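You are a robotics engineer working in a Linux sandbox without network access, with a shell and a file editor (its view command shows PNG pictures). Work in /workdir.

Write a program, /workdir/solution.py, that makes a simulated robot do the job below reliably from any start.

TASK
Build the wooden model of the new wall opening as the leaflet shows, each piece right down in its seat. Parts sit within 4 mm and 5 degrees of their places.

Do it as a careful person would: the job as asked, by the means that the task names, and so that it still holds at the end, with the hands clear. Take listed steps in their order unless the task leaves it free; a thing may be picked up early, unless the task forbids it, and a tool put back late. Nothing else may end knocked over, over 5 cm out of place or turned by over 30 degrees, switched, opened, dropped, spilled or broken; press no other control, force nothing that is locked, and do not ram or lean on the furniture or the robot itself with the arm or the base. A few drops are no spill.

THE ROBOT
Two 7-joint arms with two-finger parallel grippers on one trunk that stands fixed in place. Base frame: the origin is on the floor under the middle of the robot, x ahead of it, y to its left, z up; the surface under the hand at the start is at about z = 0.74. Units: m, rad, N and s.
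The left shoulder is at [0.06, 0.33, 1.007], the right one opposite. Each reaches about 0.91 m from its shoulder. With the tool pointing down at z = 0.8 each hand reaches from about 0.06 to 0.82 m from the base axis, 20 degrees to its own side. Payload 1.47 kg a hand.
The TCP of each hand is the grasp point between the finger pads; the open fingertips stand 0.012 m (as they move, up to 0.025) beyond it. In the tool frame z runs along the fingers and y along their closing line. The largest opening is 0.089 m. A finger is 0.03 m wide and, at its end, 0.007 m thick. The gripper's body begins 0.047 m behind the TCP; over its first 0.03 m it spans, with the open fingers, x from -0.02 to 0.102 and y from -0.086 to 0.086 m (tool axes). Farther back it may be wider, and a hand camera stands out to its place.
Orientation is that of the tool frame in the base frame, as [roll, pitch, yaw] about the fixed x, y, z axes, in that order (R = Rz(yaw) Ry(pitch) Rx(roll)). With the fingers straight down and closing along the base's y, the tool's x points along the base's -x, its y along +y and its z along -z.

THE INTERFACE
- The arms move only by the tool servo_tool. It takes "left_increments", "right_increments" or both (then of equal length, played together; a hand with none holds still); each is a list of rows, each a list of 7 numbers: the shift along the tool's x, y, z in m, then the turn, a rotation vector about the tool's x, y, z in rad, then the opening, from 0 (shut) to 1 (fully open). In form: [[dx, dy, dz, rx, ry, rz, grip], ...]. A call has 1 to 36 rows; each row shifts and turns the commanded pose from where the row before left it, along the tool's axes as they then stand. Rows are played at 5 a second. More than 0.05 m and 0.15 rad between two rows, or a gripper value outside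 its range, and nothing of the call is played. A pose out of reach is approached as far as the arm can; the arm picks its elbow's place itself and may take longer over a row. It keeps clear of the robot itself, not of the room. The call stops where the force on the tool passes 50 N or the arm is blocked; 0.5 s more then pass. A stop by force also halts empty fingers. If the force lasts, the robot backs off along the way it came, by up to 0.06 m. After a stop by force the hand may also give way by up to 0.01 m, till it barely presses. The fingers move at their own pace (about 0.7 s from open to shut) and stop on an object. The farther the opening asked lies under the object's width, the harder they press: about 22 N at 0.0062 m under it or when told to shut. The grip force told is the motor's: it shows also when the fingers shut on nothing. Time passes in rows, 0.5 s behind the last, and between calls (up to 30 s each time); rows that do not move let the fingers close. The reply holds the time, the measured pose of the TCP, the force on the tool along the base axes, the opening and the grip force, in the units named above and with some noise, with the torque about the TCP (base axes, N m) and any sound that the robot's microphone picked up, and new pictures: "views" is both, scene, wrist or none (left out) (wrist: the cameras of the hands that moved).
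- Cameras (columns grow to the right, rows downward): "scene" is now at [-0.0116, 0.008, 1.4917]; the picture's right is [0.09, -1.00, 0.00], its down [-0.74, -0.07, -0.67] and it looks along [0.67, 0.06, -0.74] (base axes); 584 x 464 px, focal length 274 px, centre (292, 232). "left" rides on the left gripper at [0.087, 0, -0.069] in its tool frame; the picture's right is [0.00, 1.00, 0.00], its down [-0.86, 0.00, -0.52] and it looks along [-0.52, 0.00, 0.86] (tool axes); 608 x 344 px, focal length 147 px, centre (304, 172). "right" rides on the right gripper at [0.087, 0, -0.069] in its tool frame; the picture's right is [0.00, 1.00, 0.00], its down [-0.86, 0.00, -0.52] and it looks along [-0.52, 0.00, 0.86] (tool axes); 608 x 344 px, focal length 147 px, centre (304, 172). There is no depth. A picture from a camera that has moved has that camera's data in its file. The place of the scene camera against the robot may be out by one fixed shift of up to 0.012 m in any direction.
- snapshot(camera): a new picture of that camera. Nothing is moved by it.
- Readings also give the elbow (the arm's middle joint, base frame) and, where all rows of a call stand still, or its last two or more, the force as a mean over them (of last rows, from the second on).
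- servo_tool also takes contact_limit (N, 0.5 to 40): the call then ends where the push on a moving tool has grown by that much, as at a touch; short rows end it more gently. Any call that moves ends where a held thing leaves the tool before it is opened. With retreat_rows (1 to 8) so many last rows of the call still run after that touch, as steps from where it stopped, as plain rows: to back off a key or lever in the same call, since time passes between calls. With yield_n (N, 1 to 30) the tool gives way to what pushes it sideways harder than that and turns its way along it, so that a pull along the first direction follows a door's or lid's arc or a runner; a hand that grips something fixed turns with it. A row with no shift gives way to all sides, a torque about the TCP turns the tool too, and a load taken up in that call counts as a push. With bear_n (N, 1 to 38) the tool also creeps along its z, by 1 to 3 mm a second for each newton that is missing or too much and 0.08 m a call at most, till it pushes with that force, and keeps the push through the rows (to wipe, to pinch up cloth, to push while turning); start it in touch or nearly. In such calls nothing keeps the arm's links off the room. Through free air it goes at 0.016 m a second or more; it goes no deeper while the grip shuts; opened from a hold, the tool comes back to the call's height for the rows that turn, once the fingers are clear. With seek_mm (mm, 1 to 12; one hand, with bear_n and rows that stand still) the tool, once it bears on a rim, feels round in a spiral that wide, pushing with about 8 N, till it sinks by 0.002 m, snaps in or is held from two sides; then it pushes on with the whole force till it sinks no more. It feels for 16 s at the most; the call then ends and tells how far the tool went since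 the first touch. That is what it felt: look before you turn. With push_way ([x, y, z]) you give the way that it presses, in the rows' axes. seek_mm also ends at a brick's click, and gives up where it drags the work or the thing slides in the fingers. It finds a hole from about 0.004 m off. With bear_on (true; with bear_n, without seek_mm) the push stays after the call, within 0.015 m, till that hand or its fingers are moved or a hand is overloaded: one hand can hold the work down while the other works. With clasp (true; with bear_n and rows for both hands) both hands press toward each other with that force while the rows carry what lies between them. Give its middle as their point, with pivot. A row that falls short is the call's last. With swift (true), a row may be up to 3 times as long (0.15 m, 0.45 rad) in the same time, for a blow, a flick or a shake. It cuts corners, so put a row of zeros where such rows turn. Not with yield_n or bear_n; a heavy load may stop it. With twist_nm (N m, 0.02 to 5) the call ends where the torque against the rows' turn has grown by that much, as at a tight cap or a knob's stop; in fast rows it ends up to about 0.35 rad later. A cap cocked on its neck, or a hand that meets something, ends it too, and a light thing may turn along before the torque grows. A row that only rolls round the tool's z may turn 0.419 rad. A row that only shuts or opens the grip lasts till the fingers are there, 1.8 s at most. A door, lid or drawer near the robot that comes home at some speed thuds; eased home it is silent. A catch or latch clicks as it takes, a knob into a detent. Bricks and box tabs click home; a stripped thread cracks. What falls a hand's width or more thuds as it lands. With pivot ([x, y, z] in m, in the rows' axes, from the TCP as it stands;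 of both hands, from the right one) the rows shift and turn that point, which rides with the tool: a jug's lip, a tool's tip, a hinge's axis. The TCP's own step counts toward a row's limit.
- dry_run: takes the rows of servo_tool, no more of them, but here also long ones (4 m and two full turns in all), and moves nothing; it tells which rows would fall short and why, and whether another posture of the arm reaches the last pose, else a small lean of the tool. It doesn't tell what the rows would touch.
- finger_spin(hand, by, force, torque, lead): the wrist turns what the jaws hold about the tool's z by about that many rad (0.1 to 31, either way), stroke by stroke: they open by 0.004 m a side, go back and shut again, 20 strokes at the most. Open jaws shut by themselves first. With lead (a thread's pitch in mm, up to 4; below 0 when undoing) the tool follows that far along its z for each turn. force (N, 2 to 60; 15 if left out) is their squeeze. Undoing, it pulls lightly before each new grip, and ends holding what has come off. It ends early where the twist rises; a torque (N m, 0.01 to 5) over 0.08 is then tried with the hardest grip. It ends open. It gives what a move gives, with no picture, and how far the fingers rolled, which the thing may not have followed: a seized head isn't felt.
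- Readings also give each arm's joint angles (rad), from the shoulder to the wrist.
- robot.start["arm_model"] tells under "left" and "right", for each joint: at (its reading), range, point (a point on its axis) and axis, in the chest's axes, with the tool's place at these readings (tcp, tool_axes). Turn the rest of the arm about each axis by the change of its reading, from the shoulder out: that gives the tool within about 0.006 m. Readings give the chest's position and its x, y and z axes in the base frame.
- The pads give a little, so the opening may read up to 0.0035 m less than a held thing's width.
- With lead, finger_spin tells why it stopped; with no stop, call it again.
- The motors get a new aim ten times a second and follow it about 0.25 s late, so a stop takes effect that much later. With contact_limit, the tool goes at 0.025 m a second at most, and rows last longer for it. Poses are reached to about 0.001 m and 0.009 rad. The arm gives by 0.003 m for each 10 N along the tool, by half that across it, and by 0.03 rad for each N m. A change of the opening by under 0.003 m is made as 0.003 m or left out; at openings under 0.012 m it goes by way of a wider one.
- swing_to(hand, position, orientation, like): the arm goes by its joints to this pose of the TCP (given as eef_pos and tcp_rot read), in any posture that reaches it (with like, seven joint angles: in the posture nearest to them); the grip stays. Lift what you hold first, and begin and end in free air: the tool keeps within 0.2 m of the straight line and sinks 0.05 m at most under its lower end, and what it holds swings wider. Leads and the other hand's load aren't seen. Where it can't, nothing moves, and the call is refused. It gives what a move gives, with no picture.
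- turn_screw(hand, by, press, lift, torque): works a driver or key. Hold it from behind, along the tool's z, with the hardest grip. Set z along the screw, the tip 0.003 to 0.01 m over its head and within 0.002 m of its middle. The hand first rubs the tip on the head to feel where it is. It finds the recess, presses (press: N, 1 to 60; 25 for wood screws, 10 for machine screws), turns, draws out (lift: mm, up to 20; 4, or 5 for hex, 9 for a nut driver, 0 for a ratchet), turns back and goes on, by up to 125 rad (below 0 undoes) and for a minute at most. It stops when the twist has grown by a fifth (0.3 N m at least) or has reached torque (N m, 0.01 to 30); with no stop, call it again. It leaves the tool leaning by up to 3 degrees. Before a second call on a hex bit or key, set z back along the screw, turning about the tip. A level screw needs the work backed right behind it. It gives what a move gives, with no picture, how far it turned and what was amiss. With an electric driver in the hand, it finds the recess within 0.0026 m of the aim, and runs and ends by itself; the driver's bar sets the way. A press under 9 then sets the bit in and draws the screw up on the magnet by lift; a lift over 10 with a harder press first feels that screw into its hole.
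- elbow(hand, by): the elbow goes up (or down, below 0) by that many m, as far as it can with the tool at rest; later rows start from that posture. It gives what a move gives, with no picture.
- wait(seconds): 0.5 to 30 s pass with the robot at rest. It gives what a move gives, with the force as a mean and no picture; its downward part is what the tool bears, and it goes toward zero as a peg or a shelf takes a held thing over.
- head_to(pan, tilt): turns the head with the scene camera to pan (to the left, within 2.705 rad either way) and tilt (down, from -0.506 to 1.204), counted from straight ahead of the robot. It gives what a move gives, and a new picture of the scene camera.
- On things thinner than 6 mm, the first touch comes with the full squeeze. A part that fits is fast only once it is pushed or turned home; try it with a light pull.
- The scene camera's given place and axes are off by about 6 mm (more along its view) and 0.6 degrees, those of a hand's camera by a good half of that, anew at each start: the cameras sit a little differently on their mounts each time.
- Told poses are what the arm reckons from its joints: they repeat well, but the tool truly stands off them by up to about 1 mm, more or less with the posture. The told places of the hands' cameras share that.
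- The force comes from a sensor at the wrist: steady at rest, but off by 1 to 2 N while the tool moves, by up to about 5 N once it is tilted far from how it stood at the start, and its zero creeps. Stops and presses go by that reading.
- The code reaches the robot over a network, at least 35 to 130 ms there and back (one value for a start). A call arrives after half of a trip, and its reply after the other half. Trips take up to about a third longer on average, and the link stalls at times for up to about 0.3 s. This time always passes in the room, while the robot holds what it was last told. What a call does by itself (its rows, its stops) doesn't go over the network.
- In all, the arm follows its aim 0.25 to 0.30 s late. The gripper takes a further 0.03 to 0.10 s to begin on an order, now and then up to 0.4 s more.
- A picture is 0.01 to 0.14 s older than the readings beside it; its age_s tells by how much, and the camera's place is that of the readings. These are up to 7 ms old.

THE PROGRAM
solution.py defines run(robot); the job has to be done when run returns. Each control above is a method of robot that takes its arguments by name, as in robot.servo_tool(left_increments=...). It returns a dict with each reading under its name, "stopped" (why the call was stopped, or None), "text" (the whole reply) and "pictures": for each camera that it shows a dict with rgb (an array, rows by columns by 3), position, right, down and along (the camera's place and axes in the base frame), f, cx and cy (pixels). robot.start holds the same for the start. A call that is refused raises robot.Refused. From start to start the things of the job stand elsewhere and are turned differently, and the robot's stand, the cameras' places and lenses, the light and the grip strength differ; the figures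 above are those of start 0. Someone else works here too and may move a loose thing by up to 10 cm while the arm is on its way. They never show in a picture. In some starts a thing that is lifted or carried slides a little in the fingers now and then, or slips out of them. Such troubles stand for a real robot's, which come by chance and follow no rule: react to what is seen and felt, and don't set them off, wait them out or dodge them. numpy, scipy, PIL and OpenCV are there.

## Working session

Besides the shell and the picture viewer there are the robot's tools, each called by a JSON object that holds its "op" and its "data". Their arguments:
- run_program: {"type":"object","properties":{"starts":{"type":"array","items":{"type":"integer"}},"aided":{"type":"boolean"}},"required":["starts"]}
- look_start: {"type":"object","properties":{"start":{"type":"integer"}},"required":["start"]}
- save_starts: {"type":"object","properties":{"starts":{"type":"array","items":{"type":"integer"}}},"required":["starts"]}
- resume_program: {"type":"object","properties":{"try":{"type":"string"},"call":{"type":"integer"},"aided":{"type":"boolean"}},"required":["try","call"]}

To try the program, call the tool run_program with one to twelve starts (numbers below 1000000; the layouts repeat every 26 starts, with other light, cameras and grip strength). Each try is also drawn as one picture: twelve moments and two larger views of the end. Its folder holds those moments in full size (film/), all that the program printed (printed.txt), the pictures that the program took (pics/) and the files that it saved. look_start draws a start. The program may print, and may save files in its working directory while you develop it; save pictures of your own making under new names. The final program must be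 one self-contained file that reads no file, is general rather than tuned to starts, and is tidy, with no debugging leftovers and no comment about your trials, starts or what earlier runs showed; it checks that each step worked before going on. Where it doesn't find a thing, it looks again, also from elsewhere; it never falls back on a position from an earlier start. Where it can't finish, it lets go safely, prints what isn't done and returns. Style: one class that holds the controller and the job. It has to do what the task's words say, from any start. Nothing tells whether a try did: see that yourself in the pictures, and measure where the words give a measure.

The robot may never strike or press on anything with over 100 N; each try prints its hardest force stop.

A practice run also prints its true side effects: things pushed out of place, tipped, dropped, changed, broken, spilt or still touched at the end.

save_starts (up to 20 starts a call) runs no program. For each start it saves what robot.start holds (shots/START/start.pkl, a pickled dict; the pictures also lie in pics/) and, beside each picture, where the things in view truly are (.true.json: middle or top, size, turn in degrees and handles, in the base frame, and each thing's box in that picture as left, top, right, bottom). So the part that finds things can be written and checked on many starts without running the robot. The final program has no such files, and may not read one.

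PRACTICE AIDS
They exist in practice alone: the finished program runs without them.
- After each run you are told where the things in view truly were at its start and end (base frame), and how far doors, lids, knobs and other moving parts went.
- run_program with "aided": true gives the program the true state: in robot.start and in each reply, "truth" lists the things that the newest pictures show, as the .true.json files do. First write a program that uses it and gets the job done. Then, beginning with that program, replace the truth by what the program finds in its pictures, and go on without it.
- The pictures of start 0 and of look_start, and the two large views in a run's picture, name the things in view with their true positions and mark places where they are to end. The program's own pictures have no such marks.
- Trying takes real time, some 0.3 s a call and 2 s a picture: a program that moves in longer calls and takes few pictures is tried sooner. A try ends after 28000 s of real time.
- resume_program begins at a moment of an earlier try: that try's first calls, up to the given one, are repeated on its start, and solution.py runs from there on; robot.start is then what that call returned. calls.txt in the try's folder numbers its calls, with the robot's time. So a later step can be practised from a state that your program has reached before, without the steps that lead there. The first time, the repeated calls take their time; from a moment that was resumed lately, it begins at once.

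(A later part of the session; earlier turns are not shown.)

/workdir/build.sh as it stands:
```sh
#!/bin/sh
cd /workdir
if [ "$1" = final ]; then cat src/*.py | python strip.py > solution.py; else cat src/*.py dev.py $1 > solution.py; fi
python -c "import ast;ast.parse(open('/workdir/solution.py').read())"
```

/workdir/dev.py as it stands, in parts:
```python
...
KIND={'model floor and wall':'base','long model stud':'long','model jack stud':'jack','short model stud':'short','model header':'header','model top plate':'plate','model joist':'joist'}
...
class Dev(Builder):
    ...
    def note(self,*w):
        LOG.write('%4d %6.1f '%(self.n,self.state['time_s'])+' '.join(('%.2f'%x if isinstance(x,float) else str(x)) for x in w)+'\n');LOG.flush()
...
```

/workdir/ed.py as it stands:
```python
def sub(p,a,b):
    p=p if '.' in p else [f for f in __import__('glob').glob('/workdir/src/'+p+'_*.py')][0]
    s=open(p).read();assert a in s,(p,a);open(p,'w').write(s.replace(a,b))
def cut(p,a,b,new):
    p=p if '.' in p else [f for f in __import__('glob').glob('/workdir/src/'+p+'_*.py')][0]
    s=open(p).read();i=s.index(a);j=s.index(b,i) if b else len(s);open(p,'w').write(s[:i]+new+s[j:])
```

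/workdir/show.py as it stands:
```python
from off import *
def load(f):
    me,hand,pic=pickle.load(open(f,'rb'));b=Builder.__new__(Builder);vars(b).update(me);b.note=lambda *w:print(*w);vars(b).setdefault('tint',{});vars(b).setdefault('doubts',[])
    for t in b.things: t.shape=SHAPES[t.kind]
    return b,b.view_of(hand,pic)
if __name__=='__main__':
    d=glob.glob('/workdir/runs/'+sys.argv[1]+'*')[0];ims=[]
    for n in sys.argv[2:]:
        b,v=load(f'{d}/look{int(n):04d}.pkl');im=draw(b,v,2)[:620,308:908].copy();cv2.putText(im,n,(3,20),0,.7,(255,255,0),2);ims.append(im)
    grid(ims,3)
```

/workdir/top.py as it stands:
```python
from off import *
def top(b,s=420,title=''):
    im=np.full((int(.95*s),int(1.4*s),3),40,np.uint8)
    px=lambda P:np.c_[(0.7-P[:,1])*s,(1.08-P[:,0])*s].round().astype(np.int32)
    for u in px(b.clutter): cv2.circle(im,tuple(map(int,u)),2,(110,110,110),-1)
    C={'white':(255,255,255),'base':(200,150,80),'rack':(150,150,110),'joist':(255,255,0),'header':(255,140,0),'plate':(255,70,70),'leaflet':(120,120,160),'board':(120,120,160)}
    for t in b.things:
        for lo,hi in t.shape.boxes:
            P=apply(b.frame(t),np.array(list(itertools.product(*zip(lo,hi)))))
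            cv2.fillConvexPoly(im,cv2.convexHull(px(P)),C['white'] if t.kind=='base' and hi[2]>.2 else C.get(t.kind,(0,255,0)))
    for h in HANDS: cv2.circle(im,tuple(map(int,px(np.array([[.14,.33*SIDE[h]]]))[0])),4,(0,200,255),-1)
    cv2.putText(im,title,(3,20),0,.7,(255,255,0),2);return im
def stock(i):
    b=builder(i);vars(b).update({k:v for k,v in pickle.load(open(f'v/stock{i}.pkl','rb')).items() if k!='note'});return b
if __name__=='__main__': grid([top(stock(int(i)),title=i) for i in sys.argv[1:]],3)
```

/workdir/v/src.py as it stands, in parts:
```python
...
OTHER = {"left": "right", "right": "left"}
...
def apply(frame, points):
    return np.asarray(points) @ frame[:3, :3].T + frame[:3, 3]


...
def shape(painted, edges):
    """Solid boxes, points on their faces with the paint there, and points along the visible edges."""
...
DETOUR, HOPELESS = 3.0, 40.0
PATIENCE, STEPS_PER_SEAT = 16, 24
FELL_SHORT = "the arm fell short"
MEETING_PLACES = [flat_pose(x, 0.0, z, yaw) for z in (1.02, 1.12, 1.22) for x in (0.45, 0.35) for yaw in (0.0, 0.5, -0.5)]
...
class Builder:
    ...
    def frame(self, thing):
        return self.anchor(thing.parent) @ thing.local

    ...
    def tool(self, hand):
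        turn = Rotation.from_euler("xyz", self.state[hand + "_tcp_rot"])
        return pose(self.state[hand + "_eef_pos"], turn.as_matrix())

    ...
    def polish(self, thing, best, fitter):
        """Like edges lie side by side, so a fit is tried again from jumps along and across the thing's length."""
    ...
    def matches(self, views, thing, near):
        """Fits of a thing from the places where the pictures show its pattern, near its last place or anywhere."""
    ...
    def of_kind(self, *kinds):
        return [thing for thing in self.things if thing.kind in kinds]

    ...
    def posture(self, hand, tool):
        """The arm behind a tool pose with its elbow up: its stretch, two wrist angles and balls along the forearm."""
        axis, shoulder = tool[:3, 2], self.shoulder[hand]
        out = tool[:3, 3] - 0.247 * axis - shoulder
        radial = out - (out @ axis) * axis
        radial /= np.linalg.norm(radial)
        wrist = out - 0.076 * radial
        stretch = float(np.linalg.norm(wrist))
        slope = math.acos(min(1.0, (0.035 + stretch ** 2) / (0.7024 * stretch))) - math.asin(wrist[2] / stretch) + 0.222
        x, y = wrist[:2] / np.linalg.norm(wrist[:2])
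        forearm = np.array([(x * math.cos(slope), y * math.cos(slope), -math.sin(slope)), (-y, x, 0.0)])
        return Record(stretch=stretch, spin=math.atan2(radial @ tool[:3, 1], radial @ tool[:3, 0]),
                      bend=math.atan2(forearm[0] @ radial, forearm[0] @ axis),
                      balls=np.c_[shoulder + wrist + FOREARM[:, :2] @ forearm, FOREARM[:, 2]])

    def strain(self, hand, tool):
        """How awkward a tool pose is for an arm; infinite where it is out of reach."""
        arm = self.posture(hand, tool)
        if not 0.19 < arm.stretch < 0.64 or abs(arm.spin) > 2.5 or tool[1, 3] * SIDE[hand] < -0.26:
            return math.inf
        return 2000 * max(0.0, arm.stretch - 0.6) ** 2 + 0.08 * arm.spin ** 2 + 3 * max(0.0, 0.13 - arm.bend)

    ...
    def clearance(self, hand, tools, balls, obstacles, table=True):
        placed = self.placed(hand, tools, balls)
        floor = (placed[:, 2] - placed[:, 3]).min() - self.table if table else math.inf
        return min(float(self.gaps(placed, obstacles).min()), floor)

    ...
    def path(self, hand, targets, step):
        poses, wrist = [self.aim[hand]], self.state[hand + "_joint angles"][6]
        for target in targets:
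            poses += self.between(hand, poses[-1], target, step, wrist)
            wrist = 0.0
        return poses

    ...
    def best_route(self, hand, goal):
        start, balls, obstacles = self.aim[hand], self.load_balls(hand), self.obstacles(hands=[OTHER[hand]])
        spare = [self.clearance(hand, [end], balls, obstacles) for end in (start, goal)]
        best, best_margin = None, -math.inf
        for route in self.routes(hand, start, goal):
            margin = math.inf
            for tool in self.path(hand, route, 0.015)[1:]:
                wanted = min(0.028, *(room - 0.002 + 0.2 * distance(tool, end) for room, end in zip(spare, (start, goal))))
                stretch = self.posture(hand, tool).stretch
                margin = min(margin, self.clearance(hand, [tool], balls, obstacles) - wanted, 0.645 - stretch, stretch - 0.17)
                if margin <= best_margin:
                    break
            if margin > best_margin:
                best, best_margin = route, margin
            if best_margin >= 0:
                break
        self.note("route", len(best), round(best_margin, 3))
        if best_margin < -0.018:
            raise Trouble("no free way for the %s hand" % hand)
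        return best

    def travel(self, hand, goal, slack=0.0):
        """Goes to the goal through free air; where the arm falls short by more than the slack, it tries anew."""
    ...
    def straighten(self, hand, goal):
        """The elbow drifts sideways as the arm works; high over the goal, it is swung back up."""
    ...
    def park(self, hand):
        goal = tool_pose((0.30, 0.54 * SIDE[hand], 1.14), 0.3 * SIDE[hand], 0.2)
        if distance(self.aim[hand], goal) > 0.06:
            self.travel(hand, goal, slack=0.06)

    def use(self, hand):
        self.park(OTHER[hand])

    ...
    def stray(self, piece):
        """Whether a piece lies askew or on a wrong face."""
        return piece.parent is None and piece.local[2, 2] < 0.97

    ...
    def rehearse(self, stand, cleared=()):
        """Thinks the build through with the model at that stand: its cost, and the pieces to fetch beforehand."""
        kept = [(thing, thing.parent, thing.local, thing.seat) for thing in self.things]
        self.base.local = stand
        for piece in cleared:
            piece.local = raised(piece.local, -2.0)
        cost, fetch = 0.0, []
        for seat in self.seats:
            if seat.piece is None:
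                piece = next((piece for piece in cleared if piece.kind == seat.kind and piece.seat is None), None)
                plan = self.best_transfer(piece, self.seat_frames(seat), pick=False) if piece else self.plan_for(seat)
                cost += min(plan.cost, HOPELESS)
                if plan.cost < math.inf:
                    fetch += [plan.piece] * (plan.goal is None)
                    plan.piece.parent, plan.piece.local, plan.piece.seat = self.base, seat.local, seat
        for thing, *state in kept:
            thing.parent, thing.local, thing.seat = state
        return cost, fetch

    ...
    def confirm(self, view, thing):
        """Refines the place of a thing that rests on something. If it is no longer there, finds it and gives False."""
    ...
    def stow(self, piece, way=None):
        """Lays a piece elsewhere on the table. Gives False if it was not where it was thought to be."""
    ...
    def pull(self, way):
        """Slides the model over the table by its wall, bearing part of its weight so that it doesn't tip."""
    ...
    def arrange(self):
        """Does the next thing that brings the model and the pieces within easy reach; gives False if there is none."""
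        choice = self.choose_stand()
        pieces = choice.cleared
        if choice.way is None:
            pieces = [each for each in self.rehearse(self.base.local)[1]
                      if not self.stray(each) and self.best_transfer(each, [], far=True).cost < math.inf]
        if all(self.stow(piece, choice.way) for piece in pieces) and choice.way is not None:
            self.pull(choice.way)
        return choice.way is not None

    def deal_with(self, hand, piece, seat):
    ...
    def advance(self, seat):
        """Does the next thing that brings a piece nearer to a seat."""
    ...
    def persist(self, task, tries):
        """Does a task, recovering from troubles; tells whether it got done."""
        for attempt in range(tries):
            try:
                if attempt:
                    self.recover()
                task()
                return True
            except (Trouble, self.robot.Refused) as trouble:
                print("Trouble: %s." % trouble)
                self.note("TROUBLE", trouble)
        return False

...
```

```bash
cd /workdir && export OMP_NUM_THREADS=1 OPENBLAS_NUM_THREADS=1; cat > v/e.py <<'E'
from ed import *
sub('d','''        """The arm behind a tool pose with its elbow up: its stretch, two wrist angles and balls along the forearm."""''',
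'''        """The arm behind a tool pose, elbow up: its stretch, room to the robot's body, wrist angles and forearm."""''')
sub('d','''        return Record(stretch=stretch, spin=''','''        top = (shoulder + out)[:2]
        room = min(stretch - 0.21, math.hypot(*top) - 0.17, math.dist(top, self.shoulder[OTHER[hand]][:2]) - 0.24)
        return Record(stretch=stretch, room=room, spin=''')
sub('d','if not 0.19 < arm.stretch < 0.64 or abs(arm.spin)','if arm.room < 0 or arm.stretch > 0.64 or abs(arm.spin)')
sub('d','''                stretch = self.posture(hand, tool).stretch
                margin = min(margin, self.clearance(hand, [tool], balls, obstacles) - wanted, 0.645 - stretch, stretch - 0.17)
''','''                arm = self.posture(hand, tool)
                margin = min(margin, self.clearance(hand, [tool], balls, obstacles) - wanted, 0.645 - arm.stretch, (arm.room + 0.01) / 4)
''')
sub('d','''            self.travel(hand, goal, slack=0.06)
''','''            self.travel(hand, goal, slack=0.06)
            if abs(self.state[hand + "_joint angles"][2]) > 1.2:
                self.straighten(hand, goal)
''')
sub('b','''PATIENCE, STEPS_PER_SEAT = 16, 24
''','''PATIENCE, STEPS_PER_SEAT, TIME_ALLOWED = 16, 24, 4500.0
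''')
sub('f','''                if seat.piece is None:
                    self.advance(seat)
''','''                if seat.piece is None and self.state["time_s"] < TIME_ALLOWED:
                    self.advance(seat)
''')
sub('f','''            except (Trouble, self.robot.Refused) as trouble:''','''            except (Trouble, self.robot.Refused, ArithmeticError, LookupError, ValueError, cv2.error) as trouble:''')
sub('f','''self.note("TROUBLE", trouble)''','''self.note("TROUBLE", trouble, "" if isinstance(trouble, Trouble) else __import__("traceback").format_exc())''')
E
PYTHONPATH=. python v/e.py; sed -i 's/^SEEN={}/SEEN={};TIME_ALLOWED=2200.0/' dev.py; cat t4.py; (timeout 570 python t4.py 0 2 4 6 8 10 12 14 16 18 20 22 24 > v/l0.txt 2>&1 &  timeout 570 python t4.py 1 3 5 7 9 11 13 15 17 19 21 23 25 > v/l1.txt 2>&1; wait); cat v/l0.txt v/l1.txt | cut -c1-200
```

```text
from top import *
import os
for i in map(int,sys.argv[1:]):
    f=f'v/stock{i}.pkl'
    if not os.path.exists(f):
        b=builder(i);b.take_stock(views(b,survey(i)));pickle.dump({k:v for k,v in vars(b).items() if k!='robot'},open(f,'wb'))
    b=stock(i);t1=time.time();N=[];b.note=lambda *w:N.append(w)
    o=f'{i} {b.base.local[:2,3]} {math.degrees(yaw_of(b.base.local)):.0f}'
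    def stow(p,kc=None):
        pl=b.plan_stowing(p,kc);T=b.pick_pose(p,pl.grip);st=b.posture(pl.hand,T).stretch;b.attach(p,None,pl.goal);return f' [{p.kind[0]}{pl.hand[0]} {pl.cost:.1f}'+(f' t{math.acos(-T[2,2]):.1f} s{yaw_of(pl.grip.swing):.1f} st{st:.3f}' if pl.cost>1.5 else '')+']'
    try:
        for k in range(8):
            N.clear();c=b.choose_stand();o+=' | %.0f'%N[0][1]
            if c.way is None: break
            o+=f' >{b.base.local[:2,3]+c.way[-1,:2]}'
            for p in c.cleared: o+=stow(p,c.way)
            pl=b.plan_pull(c.way);o+=f' pull {pl.hand[0]} a{pl.grip[0,3]:.2f} r{pl.roll} {len(pl.stroke)}/{len(c.way)}';b.base.local=shifted(b.base.local,pl.stroke[-1])
        for p in b.rehearse(b.base.local)[1]: o+=stow(p) if b.best_transfer(p,[],far=True).cost<math.inf else ' later'
        o+=' final %.1f'%b.rehearse(b.base.local)[0]
    except Trouble as e: o+=' TROUBLE '+str(e)
    print(o,'%.0fs'%(time.time()-t1),flush=True);np.save(f'v/top{i}.npy',top(b,300,str(i)))
0 [ 0.64 -0.01] -90 | 46 >[0.35 0.04] [pr 0.4] [jl 0.4] [jl 0.5] pull r a0.07 r0.0 13/13 | 12 final 12.4 18s
2 [ 0.66 -0.1 ] -90 | 51 >[ 0.49 -0.1 ] [pr 0.4] pull r a-0.00 r0.15 4/9 | 14 [jl 0.1] [jl 3.5 t0.8 s0.2 st0.604] final 8.2 13s
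4 [ 0.85 -0.12] 38 | 530 >[ 0.46 -0.1 ] [pr 0.2] [jl 0.1] pull r a-0.04 r0.0 17/17 | 7 final 7.1 9s
6 [ 0.77 -0.07] 51 | 231 >[ 0.46 -0.1 ] [pl 0.1] pull r a0.00 r0.0 15/15 | 6 final 6.3 7s
8 [ 0.62 -0.09] -89 | 48 >[ 0.42 -0.07] [pr 1.6 t0.0 s0.0 st0.419] [jl 0.3] pull r a0.00 r0.0 9/9 | 8 final 8.0 9s
10 [0.79 0.03] 85 | 445 >[0.39 0.  ] [pr 1.0] [jl 0.2] [jr 0.3] pull r a-0.07 r0.0 19/19 | 7 final 7.2 8s
12 [ 0.62 -0.07] -90 | 47 >[ 0.53 -0.1 ] [pl 1.8 t0.2 s0.0 st0.442] pull r a0.00 r0.0 7/7 | 13 final 12.8 14s
14 [ 0.71 -0.08] -85 | 17 >[ 0.67 -0.07] pull r a0.03 r0.45 3/3 | 12 [jl 0.1] [jl 0.4] final 8.5 6s
16 [0.62 0.05] -90 | 15 >[0.35 0.  ] [pr 0.5] [jl 0.0] pull l a0.00 r0.0 13/13 | 12 [jl 4.1 t0.7 s0.7 st0.609] final 6.5 17s
18 [ 0.6  -0.09] -87 | 55 >[0.35 0.  ] [jr 0.4] pull r a0.00 r0.0 14/14 | 21 [pl 4.1 t0.6 s0.1 st0.609] [jl 7.7 t0.8 s0.1 st0.560] final 6.7 30s
20 [ 0.63 -0.06] -94 | 47 >[ 0.42 -0.07] [pl 1.1] [jr 0.4] [jr 0.1] pull r a0.00 r0.0 11/11 | 10 final 9.6 18s
22 [ 0.66 -0.12] 174 | 135 >[ 0.49 -0.07] [pr 0.2] pull r a0.00 r0.0 9/9 | 12 [jl 2.8 t0.5 s0.7 st0.605] final 7.0 14s
24 [0.77 0.01] -179 | 368 >[0.46 0.04] [pr 0.5] pull r a0.00 r0.0 15/15 | 7 final 6.6 7s
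1 [ 0.7  -0.07] -88 | 12 [jl 0.3] final 9.6 6s
3 [ 0.62 -0.1 ] 84 | 52 >[ 0.39 -0.1 ] [pl 0.5] pull r a0.00 r0.0 11/11 | 17 [hr 5.7 t0.9 s-0.7 st0.621] final 8.8 40s
5 [ 0.63 -0.1 ] -92 | 86 >[0.42 0.  ] [pr 0.7] [jl 0.3] [jl 0.1] pull r a0.03 r0.0 11/11 | 12 [jr 6.0 t0.6 s-0.7 st0.625] final 5.5 15s
7 [ 0.77 -0.06] 23 | 374 >[ 0.46 -0.07] [pr 1.1] [jr 0.4] pull r a-0.03 r0.0 15/15 | 7 final 6.7 7s
9 [ 0.62 -0.07] -85 | 23 >[ 0.42 -0.03] [pl 0.2] pull l a-0.04 r0.0 9/9 | 12 [jr 4.7 t0.5 s-0.7 st0.620] final 5.7 15s
11 [ 0.74 -0.08] -92 | 19 [hl 0.8] [jl 0.3] [jl 0.4] final 15.1 11s
13 [ 0.65 -0.08] -92 | 50 >[ 0.46 -0.07] [pr 0.5] pull r a0.07 r0.0 9/9 | 12 [hl 4.0 t0.9 s0.1 st0.620] final 5.5 12s
15 [ 0.73 -0.01] 5 | 327 >[ 0.49 -0.07] [pr 0.7] pull l a-0.00 r0.0 11/11 | 6 final 5.9 6s
17 [ 0.62 -0.03] -84 | 46 >[0.35 0.  ] [pr 0.5] [jl 0.0] pull l a-0.04 r0.0 13/13 | 10 final 9.8 14s
19 [ 0.75 -0.02] -96 | 29 >[ 0.56 -0.03] [pr 0.2] pull r a0.07 r0.45 4/9 | 10 [jl 0.3] final 8.8 7s
21 [ 0.74 -0.14] -88 | 15 [hl 1.5 t0.4 s0.1 st0.610] [jl 0.3] final 11.2 10s
23 [ 0.75 -0.09] -38 | 60 >[ 0.63 -0.07] [pr 0.2] pull l a-0.07 r0.0 7/7 | 12 [jl 0.2] [jl 0.2] final 12.4 15s
25 [ 0.61 -0.04] -94 | 46 >[0.35 0.  ] [pr 0.6] [jl 0.1] pull r a-0.00 r0.0 13/13 | 13 [jr 5.1 t0.8 s-0.5 st0.600] final 6.8 16s
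```

```bash
cd /workdir && export OMP_NUM_THREADS=1 OPENBLAS_NUM_THREADS=1; cat > v/e.py <<'E'
from ed import *
sub('f','''        if all(self.stow(piece, choice.way) for piece in pieces) and choice.way is not None:
            self.pull(choice.way)
        return choice.way is not None
''','''        if not all(self.stow(piece, choice.way) for piece in pieces):
            return True
        if choice.way is not None:
            self.pull(choice.way)
        return choice.way is not None
''')
E
PYTHONPATH=. python v/e.py; cat > t31.py <<'E'
# offline bench for confirm
from show import *
import os
E=[]
for d in sorted(glob.glob('runs/'+sys.argv[3])):
    if not os.path.exists(d+'/log.txt'): continue
    seen={}
    for l in open(d+'/log.txt'):
        w=l.split()
        if len(w)>3 and w[2]=='confirm' and (max(float(w[4]),float(w[5]))<.8 or w[3]=='plate'):
            seen[w[3]]=seen.get(w[3],0)+1
            if seen[w[3]]<=7 and os.path.exists(d+'/look%04d.pkl'%int(w[0])): E.append((d,int(w[0]),w[3],max(float(w[4]),float(w[5]))))
for d,n,kind,q in E[int(sys.argv[1])::int(sys.argv[2])]:
    b,v=load(d+'/look%04d.pkl'%n);N=[];b.note=lambda *w:N.append(w);b.find_again=lambda t:N.append(('again',))
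    C=[t for t in b.of_kind(kind) if t.parent is None]
    if not C: continue
    t=min(C,key=lambda t:np.linalg.norm(apply(b.frame(t),t.shape.middle)[:2]-v.tool[:2,3]));t0=time.time()
    T=[x for x in b.state.get('truth') or [] if KIND.get(x['name'])==kind]
    err=lambda:min([np.linalg.norm(apply(b.frame(t),t.shape.middle)[:2]-x['centre'][:2]) for x in T] or [-1e-3])*1000
    e0=err();r=b.confirm(v,t);e1=err();w=[x for x in N if x[0]=='confirm'][0]
    if e1>2.5 or not r or w[4]<.65: print('%s:%d %s old %.2f new %.2f %s %s err %.0f -> %.0f  %s %.1fs'%(d[5:],n,kind,q,w[4],r,N[-1][0]=='again',e0,e1,'stray'*b.stray(t),time.time()-t0),flush=True)
E
(timeout 570 python t31.py 0 2 '0[12][19]_*' > v/l0.txt 2>&1 &  timeout 570 python t31.py 1 2 '0[12][19]_*' > v/l1.txt 2>&1; wait); sort v/l0.txt v/l1.txt | cut -c1-150
```

```text
                                                                                                                                                      
                                                                                                                                                      
    if e1>2.5 or not r or w[4]<.65: print('%s:%d %s old %.2f new %.2f %s %s err %.0f -> %.0f  %s %.1fs'%(d[5:],n,kind,q,w[4],r,N[-1][0]=='again',e0,e1
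    if e1>2.5 or not r or w[4]<.65: print('%s:%d %s old %.2f new %.2f %s %s err %.0f -> %.0f  %s %.1fs'%(d[5:],n,kind,q,w[4],r,N[-1][0]=='again',e0,e1
  File "/workdir/t31.py", line 21, in <module>
  File "/workdir/t31.py", line 21, in <module>
Traceback (most recent call last):
Traceback (most recent call last):
TypeError: can't multiply sequence by non-int of type 'numpy.bool'
TypeError: can't multiply sequence by non-int of type 'numpy.bool'
```

```bash
cd /workdir && export OMP_NUM_THREADS=1 OPENBLAS_NUM_THREADS=1; sed -i "s/'stray'\*b.stray(t)/'stray'*bool(b.stray(t))/" t31.py; (timeout 570 python t31.py 0 2 '0[12][19]_*' > v/l0.txt 2>&1 &  timeout 570 python t31.py 1 2 '0[12][19]_*' > v/l1.txt 2>&1; wait); sort v/l0.txt v/l1.txt | cut -c1-150
```

```text
019_start10:511 joist old 0.72 new 0.86 True False err 234 -> 234   0.1s
019_start11:25 header old 0.34 new 0.95 False False err 51 -> 1   0.5s
019_start11:37 header old 0.37 new 0.37 False True err 5 -> 5  stray 0.1s
019_start11:49 header old 0.41 new 0.44 False True err 5 -> 5  stray 0.3s
019_start11:528 joist old 0.71 new 0.70 True False err 92 -> 93   0.3s
019_start11:582 joist old 0.48 new 0.44 False True err 2 -> 2  stray 0.1s
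019_start14:644 short old 0.01 new 0.07 False True err 571 -> 571  stray 0.2s
021_start28:22 plate old 0.00 new 0.87 False False err 56 -> 1   0.4s
021_start30:357 plate old 0.03 new 0.89 False False err 100 -> 1   0.6s
021_start30:370 plate old 0.30 new 0.60 False True err 2 -> 2  stray 0.4s
021_start35:164 header old 0.77 new 0.77 True False err 8 -> 9  stray 0.1s
021_start36:106 plate old 0.47 new 0.47 False True err 5 -> 5  stray 0.2s
021_start36:41 plate old 0.39 new 0.39 False True err 4 -> 4  stray 0.2s
021_start36:55 plate old 0.37 new 0.37 False True err 7 -> 7  stray 0.2s
021_start36:626 joist old 0.72 new 0.72 True False err 113 -> 113   0.3s
021_start36:69 plate old 0.37 new 0.42 False True err 8 -> 8  stray 0.4s
021_start36:811 header old 0.40 new 0.42 False True err 5 -> 5  stray 0.2s
021_start36:83 plate old 0.43 new 0.44 False True err 6 -> 6  stray 0.3s
021_start36:96 plate old 0.43 new 0.42 False True err 8 -> 8  stray 0.2s
021_start42:117 plate old 0.46 new 0.47 False True err 11 -> 11  stray 0.3s
021_start42:148 plate old 0.28 new 0.28 False True err 7 -> 7  stray 0.2s
021_start42:181 plate old 0.28 new 0.42 False True err 5 -> 5  stray 0.3s
021_start42:213 plate old 0.25 new 0.47 False True err 6 -> 6  stray 0.4s
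021_start42:22 plate old 0.08 new 0.79 False False err 96 -> 2   0.5s
021_start42:4749 joist old 0.20 new 0.92 False False err 45 -> 142   0.4s
021_start42:52 plate old 0.30 new 0.46 False True err 7 -> 7  stray 0.5s
021_start42:85 plate old 0.29 new 0.43 False True err 7 -> 7  stray 0.3s
021_start44:258 plate old 0.71 new 0.96 False False err 53 -> 1   0.5s
021_start45:45 base old 0.28 new 0.98 False False err 12 -> 2   0.4s
021_start45:61 base old 0.20 new 0.95 False False err 14 -> 1   0.5s
021_start48:50 base old 0.44 new 0.93 False False err 30 -> 2   0.7s
021_start48:89 base old 0.79 new 0.79 True False err 2 -> 3   0.3s
021_start51:429 joist old 0.60 new 0.60 True False err 1 -> 1  stray 0.1s
```

```bash
cd /workdir
cat > summ.sh <<'E'
#!/bin/sh
for d in runs/$1_start*; do echo "== $d $(tail -1 $d/printed.txt | cut -c1-60) | $(grep 'seat errors' $d/log.txt | cut -c1-110)"; grep -E "TROUBLE|locate|hand over|SHORT" $d/log.txt | cut -c1-${2:-110} | head -${3:-8}; done
E
chmod +x summ.sh; ./build.sh
```

```text
(no output)
```

{"op": "run_program", "data": {"starts": [30,36,42,44,48,27,29,31,34,37], "aided": true}}

```text
start 30: the program ran to its end; ended at 1080 s after 474 calls; force stops 0; side effects: none; picture: runs/023_start30/film.png
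truly, at the start (base frame, m): model floor and wall middle [0.853, -0.118, 0.859], turned 38.0 degrees; long model stud middle [0.721, -0.497, 0.849], turned -112.0 degrees; long model stud middle [0.745, -0.438, 0.849], turned -112.0 degrees; long model stud middle [0.669, -0.476, 0.849], turned -112.0 degrees; long model stud middle [0.694, -0.417, 0.849], turned -112.0 degrees; model jack stud middle [0.618, -0.455, 0.814], turned -112.0 degrees; model jack stud middle [0.642, -0.396, 0.814], turned -112.0 degrees; short model stud middle [0.566, -0.434, 0.771], turned -112.0 degrees; short model stud middle [0.59, -0.374, 0.771], turned -112.0 degrees; short model stud middle [0.538, -0.353, 0.771], turned -112.0 degrees; model header middle [0.731, 0.207, 0.754], turned -89.0 degrees; model top plate middle [0.447, -0.172, 0.756], turned 140.0 degrees; model joist middle [0.526, 0.283, 0.751], turned 80.0 degrees; model joist middle [0.571, 0.145, 0.751], turned 89.0 degrees; model joist middle [0.558, -0.002, 0.751], turned -98.0 degrees; model joist middle [0.514, 0.199, 0.751], turned -110.0 degrees
truly, at the end (base frame, m): model floor and wall middle [0.491, -0.077, 0.859], turned 39.0 degrees; long model stud middle [0.592, -0.06, 0.849], turned -141.0 degrees; long model stud middle [0.636, -0.025, 0.849], turned -141.0 degrees; long model stud middle [0.454, -0.171, 0.849], turned -141.0 degrees; long model stud middle [0.409, -0.207, 0.849], turned -141.0 degrees; model jack stud middle [0.581, -0.069, 0.814], turned 39.0 degrees; model jack stud middle [0.464, -0.163, 0.814], turned 39.0 degrees; short model stud middle [0.562, -0.084, 0.927], turned -141.0 degrees; short model stud middle [0.487, -0.145, 0.927], turned -141.0 degrees; short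 model stud middle [0.525, -0.115, 0.927], turned -141.0 degrees; model header middle [0.525, -0.115, 0.898], turned -141.0 degrees; model top plate middle [0.523, -0.116, 0.961], turned 39.0 degrees; model joist middle [0.426, -0.124, 0.975], turned 39.0 degrees; model joist middle [0.467, -0.09, 0.975], turned 39.0 degrees; model joist middle [0.594, 0.011, 0.975], turned -141.0 degrees; model joist middle [0.384, -0.159, 0.975], turned -141.0 degrees
Trouble: the joist slipped out of the left hand.
Trouble: the jack is not down in its seat.
Trouble: no jack within reach.
Trouble: no jack within reach.
Trouble: no jack within reach.
Trouble: no jack within reach.
Trouble: no jack within reach.
Trouble: no jack within reach.
Trouble: no jack within reach.
Trouble: no jack within reach.
Trouble: no jack within reach.
Trouble: no jack within reach.
Trouble: no jack within reach.
Trouble: no jack within reach.
Trouble: no jack within reach.
Trouble: no jack within reach.
Not done: the jack at +75 mm from the model's middle.
The model is not finished.
real 1291 s, cpu 119, looks 100

start 36: the program ran to its end; ended at 935 s after 437 calls; force stops 0; side effects: none; picture: runs/023_start36/film.png
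truly, at the start (base frame, m): model floor and wall middle [0.791, 0.029, 0.859], turned 85.0 degrees; long model stud middle [0.704, -0.293, 0.849], turned -87.0 degrees; long model stud middle [0.701, -0.229, 0.849], turned -87.0 degrees; long model stud middle [0.648, -0.295, 0.849], turned -87.0 degrees; long model stud middle [0.645, -0.232, 0.849], turned -87.0 degrees; model jack stud middle [0.592, -0.298, 0.814], turned -87.0 degrees; model jack stud middle [0.589, -0.234, 0.814], turned -87.0 degrees; short model stud middle [0.536, -0.3, 0.771], turned -87.0 degrees; short model stud middle [0.533, -0.236, 0.771], turned -87.0 degrees; short model stud middle [0.477, -0.239, 0.771], turned -87.0 degrees; model header middle [0.686, 0.363, 0.754], turned -96.0 degrees; model top plate middle [0.501, -0.142, 0.756], turned 179.0 degrees; model joist middle [0.529, 0.23, 0.751], turned -82.0 degrees; model joist middle [0.538, -0.04, 0.751], turned 165.0 degrees; model joist middle [0.396, 0.514, 0.751], turned -154.0 degrees; model joist middle [0.552, 0.357, 0.751], turned -16.0 degrees
truly, at the end (base frame, m): model floor and wall middle [0.389, 0.002, 0.859], turned 83.0 degrees; long model stud middle [0.449, 0.083, 0.849], turned -97.0 degrees; long model stud middle [0.456, 0.14, 0.849], turned -97.0 degrees; long model stud middle [0.428, -0.092, 0.849], turned -97.0 degrees; long model stud middle [0.421, -0.148, 0.849], turned -97.0 degrees; model jack stud middle [0.429, -0.078, 0.814], turned 83.0 degrees; model jack stud middle [0.447, 0.071, 0.814], turned 83.0 degrees; model header middle [0.439, -0.006, 0.898], turned 83.0 degrees; model top plate middle [0.439, -0.005, 0.961], turned 83.0 degrees; model joist middle [0.402, 0.136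, 0.975], turned -97.0 degrees; model joist middle [0.369, -0.132, 0.975], turned -97.0 degrees; model joist middle [0.395, 0.082, 0.975], turned -97.0 degrees; model joist middle [0.382, -0.025, 0.975], turned -97.0 degrees; model joist middle [0.387, 0.029, 0.975], turned -97.0 degrees; model joist middle [0.376, -0.079, 0.975], turned 83.0 degrees; blue breaker middle [0.532, -0.522, 0.774], turned -90.0 degrees
Trouble: the joist slipped out of the left hand.
The model is built.
real 1108 s, cpu 51, looks 78

start 42: the program ran to its end; ended at 901 s after 415 calls; force stops 0; side effects: none; picture: runs/023_start42/film.png
truly, at the start (base frame, m): model floor and wall middle [0.616, 0.046, 0.859], turned -90.0 degrees; long model stud middle [0.791, -0.339, 0.849], turned -104.0 degrees; long model stud middle [0.807, -0.277, 0.849], turned -104.0 degrees; long model stud middle [0.737, -0.325, 0.849], turned -104.0 degrees; long model stud middle [0.752, -0.263, 0.849], turned -104.0 degrees; model jack stud middle [0.682, -0.312, 0.814], turned -104.0 degrees; model jack stud middle [0.698, -0.25, 0.814], turned -104.0 degrees; short model stud middle [0.628, -0.298, 0.771], turned -104.0 degrees; short model stud middle [0.644, -0.236, 0.771], turned -104.0 degrees; short model stud middle [0.589, -0.223, 0.771], turned -104.0 degrees; model header middle [0.687, 0.383, 0.754], turned -95.0 degrees; model top plate middle [0.435, -0.106, 0.756], turned -74.0 degrees; model joist middle [0.525, 0.26, 0.751], turned -92.0 degrees; model joist middle [0.799, 0.009, 0.751], turned -9.0 degrees; model joist middle [0.599, 0.353, 0.751], turned 164.0 degrees; model joist middle [0.464, 0.344, 0.751], turned 67.0 degrees
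truly, at the end (base frame, m): model floor and wall middle [0.353, 0.002, 0.859], turned -90.0 degrees; long model stud middle [0.302, -0.143, 0.849], turned -90.0 degrees; long model stud middle [0.303, 0.147, 0.849], turned 90.0 degrees; long model stud middle [0.302, -0.087, 0.849], turned -90.0 degrees; long model stud middle [0.303, 0.091, 0.849], turned -90.0 degrees; model jack stud middle [0.302, -0.074, 0.814], turned -90.0 degrees; model jack stud middle [0.303, 0.077, 0.814], turned -90.0 degrees; short model stud middle [0.303, -0.044, 0.927], turned -90.0 degrees; model header middle [0.303, 0.004, 0.898], turned 90.0 degrees; model top plate middle [0.302, 0.001, 0.962], turned -90.0 degrees; model joist middle [0.356, 0.136, 0.975], turned -90.0 degrees; model joist middle [0.355, -0.134, 0.975], turned 90.0 degrees; model joist middle [0.357, -0.08, 0.975], turned 90.0 degrees; model joist middle [0.356, -0.025, 0.975], turned -90.0 degrees; model joist middle [0.356, 0.028, 0.975], turned -90.0 degrees; model joist middle [0.356, 0.082, 0.975], turned -90.0 degrees
Trouble: the joist slipped out of the left hand.
The model is built.
real 1117 s, cpu 68, looks 78

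start 44: the program ran to its end; ended at 786 s after 370 calls; force stops 0; side effects: none; picture: runs/023_start44/film.png
truly, at the start (base frame, m): model floor and wall middle [0.595, -0.092, 0.859], turned -87.0 degrees; long model stud middle [0.757, -0.421, 0.849], turned -93.0 degrees; long model stud middle [0.759, -0.357, 0.849], turned -93.0 degrees; long model stud middle [0.701, -0.418, 0.849], turned -93.0 degrees; long model stud middle [0.703, -0.354, 0.849], turned -93.0 degrees; model jack stud middle [0.645, -0.416, 0.814], turned -93.0 degrees; model jack stud middle [0.647, -0.352, 0.814], turned -93.0 degrees; short model stud middle [0.589, -0.413, 0.771], turned -93.0 degrees; short model stud middle [0.592, -0.349, 0.771], turned -93.0 degrees; short model stud middle [0.536, -0.347, 0.771], turned -93.0 degrees; model header middle [0.643, 0.237, 0.754], turned -78.0 degrees; model joist middle [0.468, -0.143, 0.751], turned 3.0 degrees; model joist middle [0.545, 0.188, 0.751], turned 133.0 degrees; model joist middle [0.852, 0.094, 0.751], turned -87.0 degrees; model joist middle [0.4, 0.254, 0.751], turned 109.0 degrees; model joist middle [0.62, 0.443, 0.751], turned -62.0 degrees
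truly, at the end (base frame, m): model floor and wall middle [0.347, -0.012, 0.859], turned -86.0 degrees; long model stud middle [0.287, 0.129, 0.849], turned -86.0 degrees; long model stud middle [0.307, -0.16, 0.849], turned -86.0 degrees; long model stud middle [0.291, 0.072, 0.849], turned -86.0 degrees; long model stud middle [0.303, -0.104, 0.849], turned -86.0 degrees; model jack stud middle [0.291, 0.06, 0.814], turned -86.0 degrees; model jack stud middle [0.302, -0.09, 0.814], turned -86.0 degrees; model header middle [0.297, -0.018, 0.898], turned -86.0 degrees; model top plate middle [0.296, -0.016, 0.961], turned -86.0 degrees; model joist middle [0.349, 0.015, 0.975], turned -86.0 degrees; model joist middle [0.36, -0.146, 0.975], turned -86.0 degrees; model joist middle [0.353, -0.039, 0.975], turned 94.0 degrees; model joist middle [0.345, 0.069, 0.975], turned 94.0 degrees; model joist middle [0.342, 0.123, 0.975], turned -86.0 degrees; model joist middle [0.357, -0.093, 0.975], turned -86.0 degrees; blue faucet cartridge middle [0.337, 0.792, 0.796], turned -90.0 degrees
The model is built.
real 1003 s, cpu 68, looks 71

start 48: the program ran to its end; ended at 894 s after 396 calls; force stops 0; side effects: none; picture: runs/023_start48/film.png
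truly, at the start (base frame, m): model floor and wall middle [0.666, -0.118, 0.859], turned 174.0 degrees; long model stud middle [0.64, -0.336, 0.849], turned -92.0 degrees; long model stud middle [0.643, -0.272, 0.849], turned -92.0 degrees; long model stud middle [0.584, -0.333, 0.849], turned -92.0 degrees; long model stud middle [0.587, -0.269, 0.849], turned -92.0 degrees; model jack stud middle [0.528, -0.331, 0.814], turned -92.0 degrees; model jack stud middle [0.531, -0.267, 0.814], turned -92.0 degrees; short model stud middle [0.472, -0.329, 0.771], turned -92.0 degrees; short model stud middle [0.475, -0.265, 0.771], turned -92.0 degrees; short model stud middle [0.419, -0.262, 0.771], turned -92.0 degrees; model header middle [0.678, 0.299, 0.754], turned -93.0 degrees; model top plate middle [0.377, 0.034, 0.756], turned 89.0 degrees; model joist middle [0.624, 0.086, 0.751], turned 80.0 degrees; model joist middle [0.781, 0.075, 0.751], turned 166.0 degrees; model joist middle [0.418, 0.255, 0.751], turned 100.0 degrees; model joist middle [0.545, 0.178, 0.751], turned 74.0 degrees
truly, at the end (base frame, m): model floor and wall middle [0.521, -0.076, 0.859], turned 173.0 degrees; long model stud middle [0.439, -0.016, 0.849], turned -7.0 degrees; long model stud middle [0.383, -0.009, 0.849], turned -7.0 degrees; long model stud middle [0.615, -0.036, 0.849], turned -7.0 degrees; long model stud middle [0.671, -0.043, 0.849], turned -7.0 degrees; model jack stud middle [0.601, -0.035, 0.814], turned -7.0 degrees; model jack stud middle [0.452, -0.017, 0.814], turned 173.0 degrees; short model stud middle [0.482, -0.021, 0.927], turned -7.0 degrees; short model stud middle [0.529, -0.026, 0.927], turned -7.0 degrees; model header middle [0.529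, -0.027, 0.898], turned -7.0 degrees; model top plate middle [0.527, -0.025, 0.961], turned 173.0 degrees; model joist middle [0.494, -0.077, 0.975], turned -7.0 degrees; model joist middle [0.655, -0.094, 0.975], turned 174.0 degrees; model joist middle [0.601, -0.088, 0.975], turned 173.0 degrees; model joist middle [0.547, -0.083, 0.975], turned -7.0 degrees; model joist middle [0.387, -0.064, 0.975], turned -7.0 degrees
Trouble: the header slipped out of the left hand.
Trouble: the header slipped out of the left hand.
The model is built.
real 1087 s, cpu 77, looks 83

start 27: the program ran to its end; ended at 746 s after 345 calls; force stops 0; side effects: none; picture: runs/023_start27/film.png
truly, at the start (base frame, m): model floor and wall middle [0.702, -0.066, 0.859], turned -88.0 degrees; long model stud middle [0.719, -0.364, 0.849], turned -91.0 degrees; long model stud middle [0.721, -0.3, 0.849], turned -91.0 degrees; long model stud middle [0.663, -0.363, 0.849], turned -91.0 degrees; long model stud middle [0.665, -0.299, 0.849], turned -91.0 degrees; model jack stud middle [0.607, -0.362, 0.814], turned -91.0 degrees; model jack stud middle [0.609, -0.298, 0.814], turned -91.0 degrees; short model stud middle [0.551, -0.361, 0.771], turned -91.0 degrees; short model stud middle [0.553, -0.297, 0.771], turned -91.0 degrees; short model stud middle [0.497, -0.296, 0.771], turned -91.0 degrees; model header middle [0.536, 0.458, 0.754], turned -144.0 degrees; model top plate middle [0.541, -0.065, 0.756], turned -104.0 degrees; model joist middle [0.421, 0.31, 0.751], turned -24.0 degrees; model joist middle [0.353, 0.068, 0.751], turned 78.0 degrees; model joist middle [0.594, 0.19, 0.751], turned -27.0 degrees; model joist middle [0.565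, 0.3, 0.751], turned 69.0 degrees
truly, at the end (base frame, m): model floor and wall middle [0.702, -0.066, 0.859], turned -88.0 degrees; long model stud middle [0.654, -0.156, 0.849], turned -89.0 degrees; long model stud middle [0.655, -0.213, 0.849], turned -89.0 degrees; long model stud middle [0.649, 0.022, 0.849], turned -89.0 degrees; long model stud middle [0.648, 0.077, 0.849], turned -88.0 degrees; model jack stud middle [0.65, 0.007, 0.814], turned -88.0 degrees; model jack stud middle [0.654, -0.143, 0.814], turned -88.0 degrees; short model stud middle [0.652, -0.113, 0.927], turned -89.0 degrees; model header middle [0.651, -0.065, 0.898], turned 91.0 degrees; model top plate middle [0.651, -0.068, 0.962], turned -89.0 degrees; model joist middle [0.708, -0.202, 0.975], turned 92.0 degrees; model joist middle [0.705, -0.094, 0.975], turned 92.0 degrees; model joist middle [0.702, 0.015, 0.975], turned -88.0 degrees; model joist middle [0.705, -0.04, 0.975], turned 92.0 degrees; model joist middle [0.708, -0.148, 0.975], turned 92.0 degrees; model joist middle [0.703, 0.069, 0.975], turned 92.0 degrees
The model is built.
real 900 s, cpu 38, looks 67

start 29: the program ran to its end; ended at 760 s after 347 calls; force stops 0; side effects: none; picture: runs/023_start29/film.png
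truly, at the start (base frame, m): model floor and wall middle [0.619, -0.104, 0.859], turned 84.0 degrees; long model stud middle [0.798, -0.436, 0.849], turned -91.0 degrees; long model stud middle [0.799, -0.372, 0.849], turned -91.0 degrees; long model stud middle [0.742, -0.435, 0.849], turned -91.0 degrees; long model stud middle [0.743, -0.371, 0.849], turned -91.0 degrees; model jack stud middle [0.686, -0.434, 0.814], turned -91.0 degrees; model jack stud middle [0.687, -0.37, 0.814], turned -91.0 degrees; short model stud middle [0.63, -0.433, 0.771], turned -91.0 degrees; short model stud middle [0.631, -0.369, 0.771], turned -91.0 degrees; short model stud middle [0.575, -0.368, 0.771], turned -91.0 degrees; model header middle [0.86, -0.078, 0.754], turned -89.0 degrees; model top plate middle [0.429, -0.154, 0.756], turned -100.0 degrees; model joist middle [0.517, 0.101, 0.751], turned -91.0 degrees; model joist middle [0.527, 0.152, 0.751], turned -89.0 degrees; model joist middle [0.582, 0.187, 0.751], turned 87.0 degrees; model joist middle [0.437, 0.205, 0.751], turned -72.0 degrees
truly, at the end (base frame, m): model floor and wall middle [0.391, -0.105, 0.859], turned 84.0 degrees; long model stud middle [0.425, -0.255, 0.849], turned -96.0 degrees; long model stud middle [0.457, 0.033, 0.849], turned -96.0 degrees; long model stud middle [0.432, -0.198, 0.849], turned -96.0 degrees; long model stud middle [0.451, -0.024, 0.849], turned -96.0 degrees; model jack stud middle [0.433, -0.185, 0.814], turned -96.0 degrees; model header middle [0.441, -0.111, 0.898], turned 84.0 degrees; model top plate middle [0.441, -0.11, 0.961], turned 84.0 degrees; model joist middle [0.402, 0.03, 0.975], turned -96.0 degrees; model joist middle [0.391, -0.078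, 0.975], turned -96.0 degrees; model joist middle [0.397, -0.024, 0.975], turned 84.0 degrees; model joist middle [0.385, -0.132, 0.975], turned -96.0 degrees; model joist middle [0.379, -0.185, 0.975], turned -96.0 degrees; model joist middle [0.373, -0.239, 0.975], turned -96.0 degrees; blue faucet cartridge middle [0.337, 0.742, 0.796], turned -90.0 degrees; spout gasket middle [0.22, 0.77, 0.787], turned -90.0 degrees
The model is built.
real 968 s, cpu 73, looks 69

start 31: the program ran to its end; ended at 861 s after 421 calls; force stops 0; side effects: none; picture: runs/023_start31/film.png
truly, at the start (base frame, m): model floor and wall middle [0.637, -0.098, 0.859], turned -92.0 degrees; long model stud middle [0.766, -0.375, 0.849], turned -89.0 degrees; long model stud middle [0.765, -0.311, 0.849], turned -89.0 degrees; long model stud middle [0.71, -0.375, 0.849], turned -89.0 degrees; long model stud middle [0.709, -0.311, 0.849], turned -89.0 degrees; model jack stud middle [0.654, -0.376, 0.814], turned -89.0 degrees; model jack stud middle [0.653, -0.312, 0.814], turned -89.0 degrees; short model stud middle [0.598, -0.377, 0.771], turned -89.0 degrees; short model stud middle [0.597, -0.313, 0.771], turned -89.0 degrees; short model stud middle [0.541, -0.314, 0.771], turned -89.0 degrees; model header middle [0.693, 0.248, 0.754], turned 103.0 degrees; model top plate middle [0.439, -0.136, 0.756], turned -82.0 degrees; model joist middle [0.52, 0.137, 0.751], turned 78.0 degrees; model joist middle [0.566, 0.229, 0.751], turned -109.0 degrees; model joist middle [0.407, 0.338, 0.751], turned 24.0 degrees; model joist middle [0.585, 0.347, 0.751], turned -146.0 degrees
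truly, at the end (base frame, m): model floor and wall middle [0.42, -0.005, 0.859], turned -92.0 degrees; long model stud middle [0.376, 0.142, 0.849], turned -92.0 degrees; long model stud middle [0.365, -0.148, 0.849], turned -92.0 degrees; long model stud middle [0.374, 0.085, 0.849], turned -92.0 degrees; long model stud middle [0.367, -0.092, 0.849], turned -92.0 degrees; model jack stud middle [0.373, 0.072, 0.814], turned -92.0 degrees; model jack stud middle [0.367, -0.078, 0.814], turned -92.0 degrees; short model stud middle [0.369, -0.053, 0.927], turned -92.0 degrees; model header middle [0.371, -0.006, 0.898], turned 88.0 degrees; model top plate middle [0.37, -0.003, 0.961], turned -92.0 degrees; model joist middle [0.419, -0.14, 0.975], turned -92.0 degrees; model joist middle [0.427, 0.076, 0.975], turned 88.0 degrees; model joist middle [0.43, 0.13, 0.975], turned -92.0 degrees; model joist middle [0.421, -0.086, 0.975], turned 88.0 degrees; model joist middle [0.425, 0.022, 0.975], turned -92.0 degrees; model joist middle [0.424, -0.032, 0.975], turned -92.0 degrees
The model is built.
real 1065 s, cpu 48, looks 73

start 34: the program ran to its end; ended at 857 s after 429 calls; force stops 0; side effects: none; picture: runs/023_start34/film.png
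truly, at the start (base frame, m): model floor and wall middle [0.619, -0.087, 0.859], turned -89.0 degrees; long model stud middle [0.777, -0.402, 0.849], turned -83.0 degrees; long model stud middle [0.769, -0.339, 0.849], turned -83.0 degrees; long model stud middle [0.722, -0.409, 0.849], turned -83.0 degrees; long model stud middle [0.714, -0.346, 0.849], turned -83.0 degrees; model jack stud middle [0.666, -0.416, 0.814], turned -83.0 degrees; model jack stud middle [0.658, -0.352, 0.814], turned -83.0 degrees; short model stud middle [0.61, -0.423, 0.771], turned -83.0 degrees; short model stud middle [0.603, -0.359, 0.771], turned -83.0 degrees; short model stud middle [0.547, -0.366, 0.771], turned -83.0 degrees; model header middle [0.684, 0.221, 0.754], turned -97.0 degrees; model top plate middle [0.491, -0.084, 0.756], turned -88.0 degrees; model joist middle [0.401, -0.039, 0.751], turned 7.0 degrees; model joist middle [0.487, 0.17, 0.751], turned 123.0 degrees; model joist middle [0.388, 0.41, 0.751], turned 50.0 degrees; model joist middle [0.522, 0.29, 0.751], turned 54.0 degrees
truly, at the end (base frame, m): model floor and wall middle [0.422, -0.073, 0.859], turned -88.0 degrees; long model stud middle [0.368, 0.071, 0.849], turned -88.0 degrees; long model stud middle [0.37, 0.014, 0.849], turned -88.0 degrees; long model stud middle [0.376, -0.219, 0.849], turned -88.0 degrees; long model stud middle [0.374, -0.163, 0.849], turned -88.0 degrees; model jack stud middle [0.37, 0.001, 0.814], turned -88.0 degrees; model jack stud middle [0.374, -0.149, 0.814], turned -88.0 degrees; short model stud middle [0.371, -0.028, 0.927], turned -88.0 degrees; short model stud middle [0.372, -0.076, 0.927], turned -88.0 degrees; model header middle [0.372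, -0.076, 0.898], turned -89.0 degrees; model top plate middle [0.372, -0.074, 0.961], turned -88.0 degrees; model joist middle [0.43, -0.208, 0.975], turned -88.0 degrees; model joist middle [0.426, -0.1, 0.975], turned 92.0 degrees; model joist middle [0.428, -0.153, 0.975], turned 92.0 degrees; model joist middle [0.425, -0.046, 0.975], turned 92.0 degrees; model joist middle [0.424, 0.008, 0.975], turned 92.0 degrees
The model is built.
real 1087 s, cpu 51, looks 72

start 37: the program ran to its end; ended at 892 s after 427 calls; force stops 0; side effects: none; picture: runs/023_start37/film.png
truly, at the start (base frame, m): model floor and wall middle [0.739, -0.084, 0.859], turned -92.0 degrees; long model stud middle [0.772, -0.381, 0.849], turned -76.0 degrees; long model stud middle [0.756, -0.319, 0.849], turned -76.0 degrees; long model stud middle [0.718, -0.395, 0.849], turned -76.0 degrees; long model stud middle [0.702, -0.333, 0.849], turned -76.0 degrees; model jack stud middle [0.663, -0.409, 0.814], turned -76.0 degrees; model jack stud middle [0.648, -0.347, 0.814], turned -76.0 degrees; short model stud middle [0.609, -0.423, 0.771], turned -76.0 degrees; short model stud middle [0.593, -0.361, 0.771], turned -76.0 degrees; short model stud middle [0.539, -0.374, 0.771], turned -76.0 degrees; model header middle [0.664, 0.202, 0.754], turned -85.0 degrees; model top plate middle [0.444, -0.208, 0.756], turned 79.0 degrees; model joist middle [0.463, 0.039, 0.751], turned -79.0 degrees; model joist middle [0.523, 0.126, 0.751], turned 114.0 degrees; model joist middle [0.607, -0.108, 0.751], turned 19.0 degrees; model joist middle [0.555, 0.292, 0.751], turned -94.0 degrees
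truly, at the end (base frame, m): model floor and wall middle [0.739, -0.084, 0.859], turned -92.0 degrees; long model stud middle [0.695, 0.063, 0.849], turned -92.0 degrees; long model stud middle [0.686, -0.17, 0.849], turned -92.0 degrees; long model stud middle [0.683, -0.227, 0.849], turned -92.0 degrees; long model stud middle [0.693, 0.006, 0.849], turned -92.0 degrees; model jack stud middle [0.686, -0.157, 0.814], turned -92.0 degrees; model jack stud middle [0.692, -0.007, 0.814], turned -92.0 degrees; model header middle [0.689, -0.082, 0.898], turned -92.0 degrees; model top plate middle [0.69, -0.081, 0.961], turned -92.0 degrees; model joist middle [0.745, -0.057, 0.975], turned -93.0 degrees; model joist middle [0.746, -0.003, 0.975], turned 87.0 degrees; model joist middle [0.749, 0.051, 0.975], turned 87.0 degrees; model joist middle [0.742, -0.11, 0.975], turned -93.0 degrees; model joist middle [0.737, -0.218, 0.975], turned 87.0 degrees; model joist middle [0.74, -0.165, 0.975], turned 87.0 degrees; blue faucet cartridge middle [0.337, 0.792, 0.796], turned -90.0 degrees
Trouble: the joist is not down in its seat.
The model is built.
real 1064 s, cpu 54, looks 86
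```

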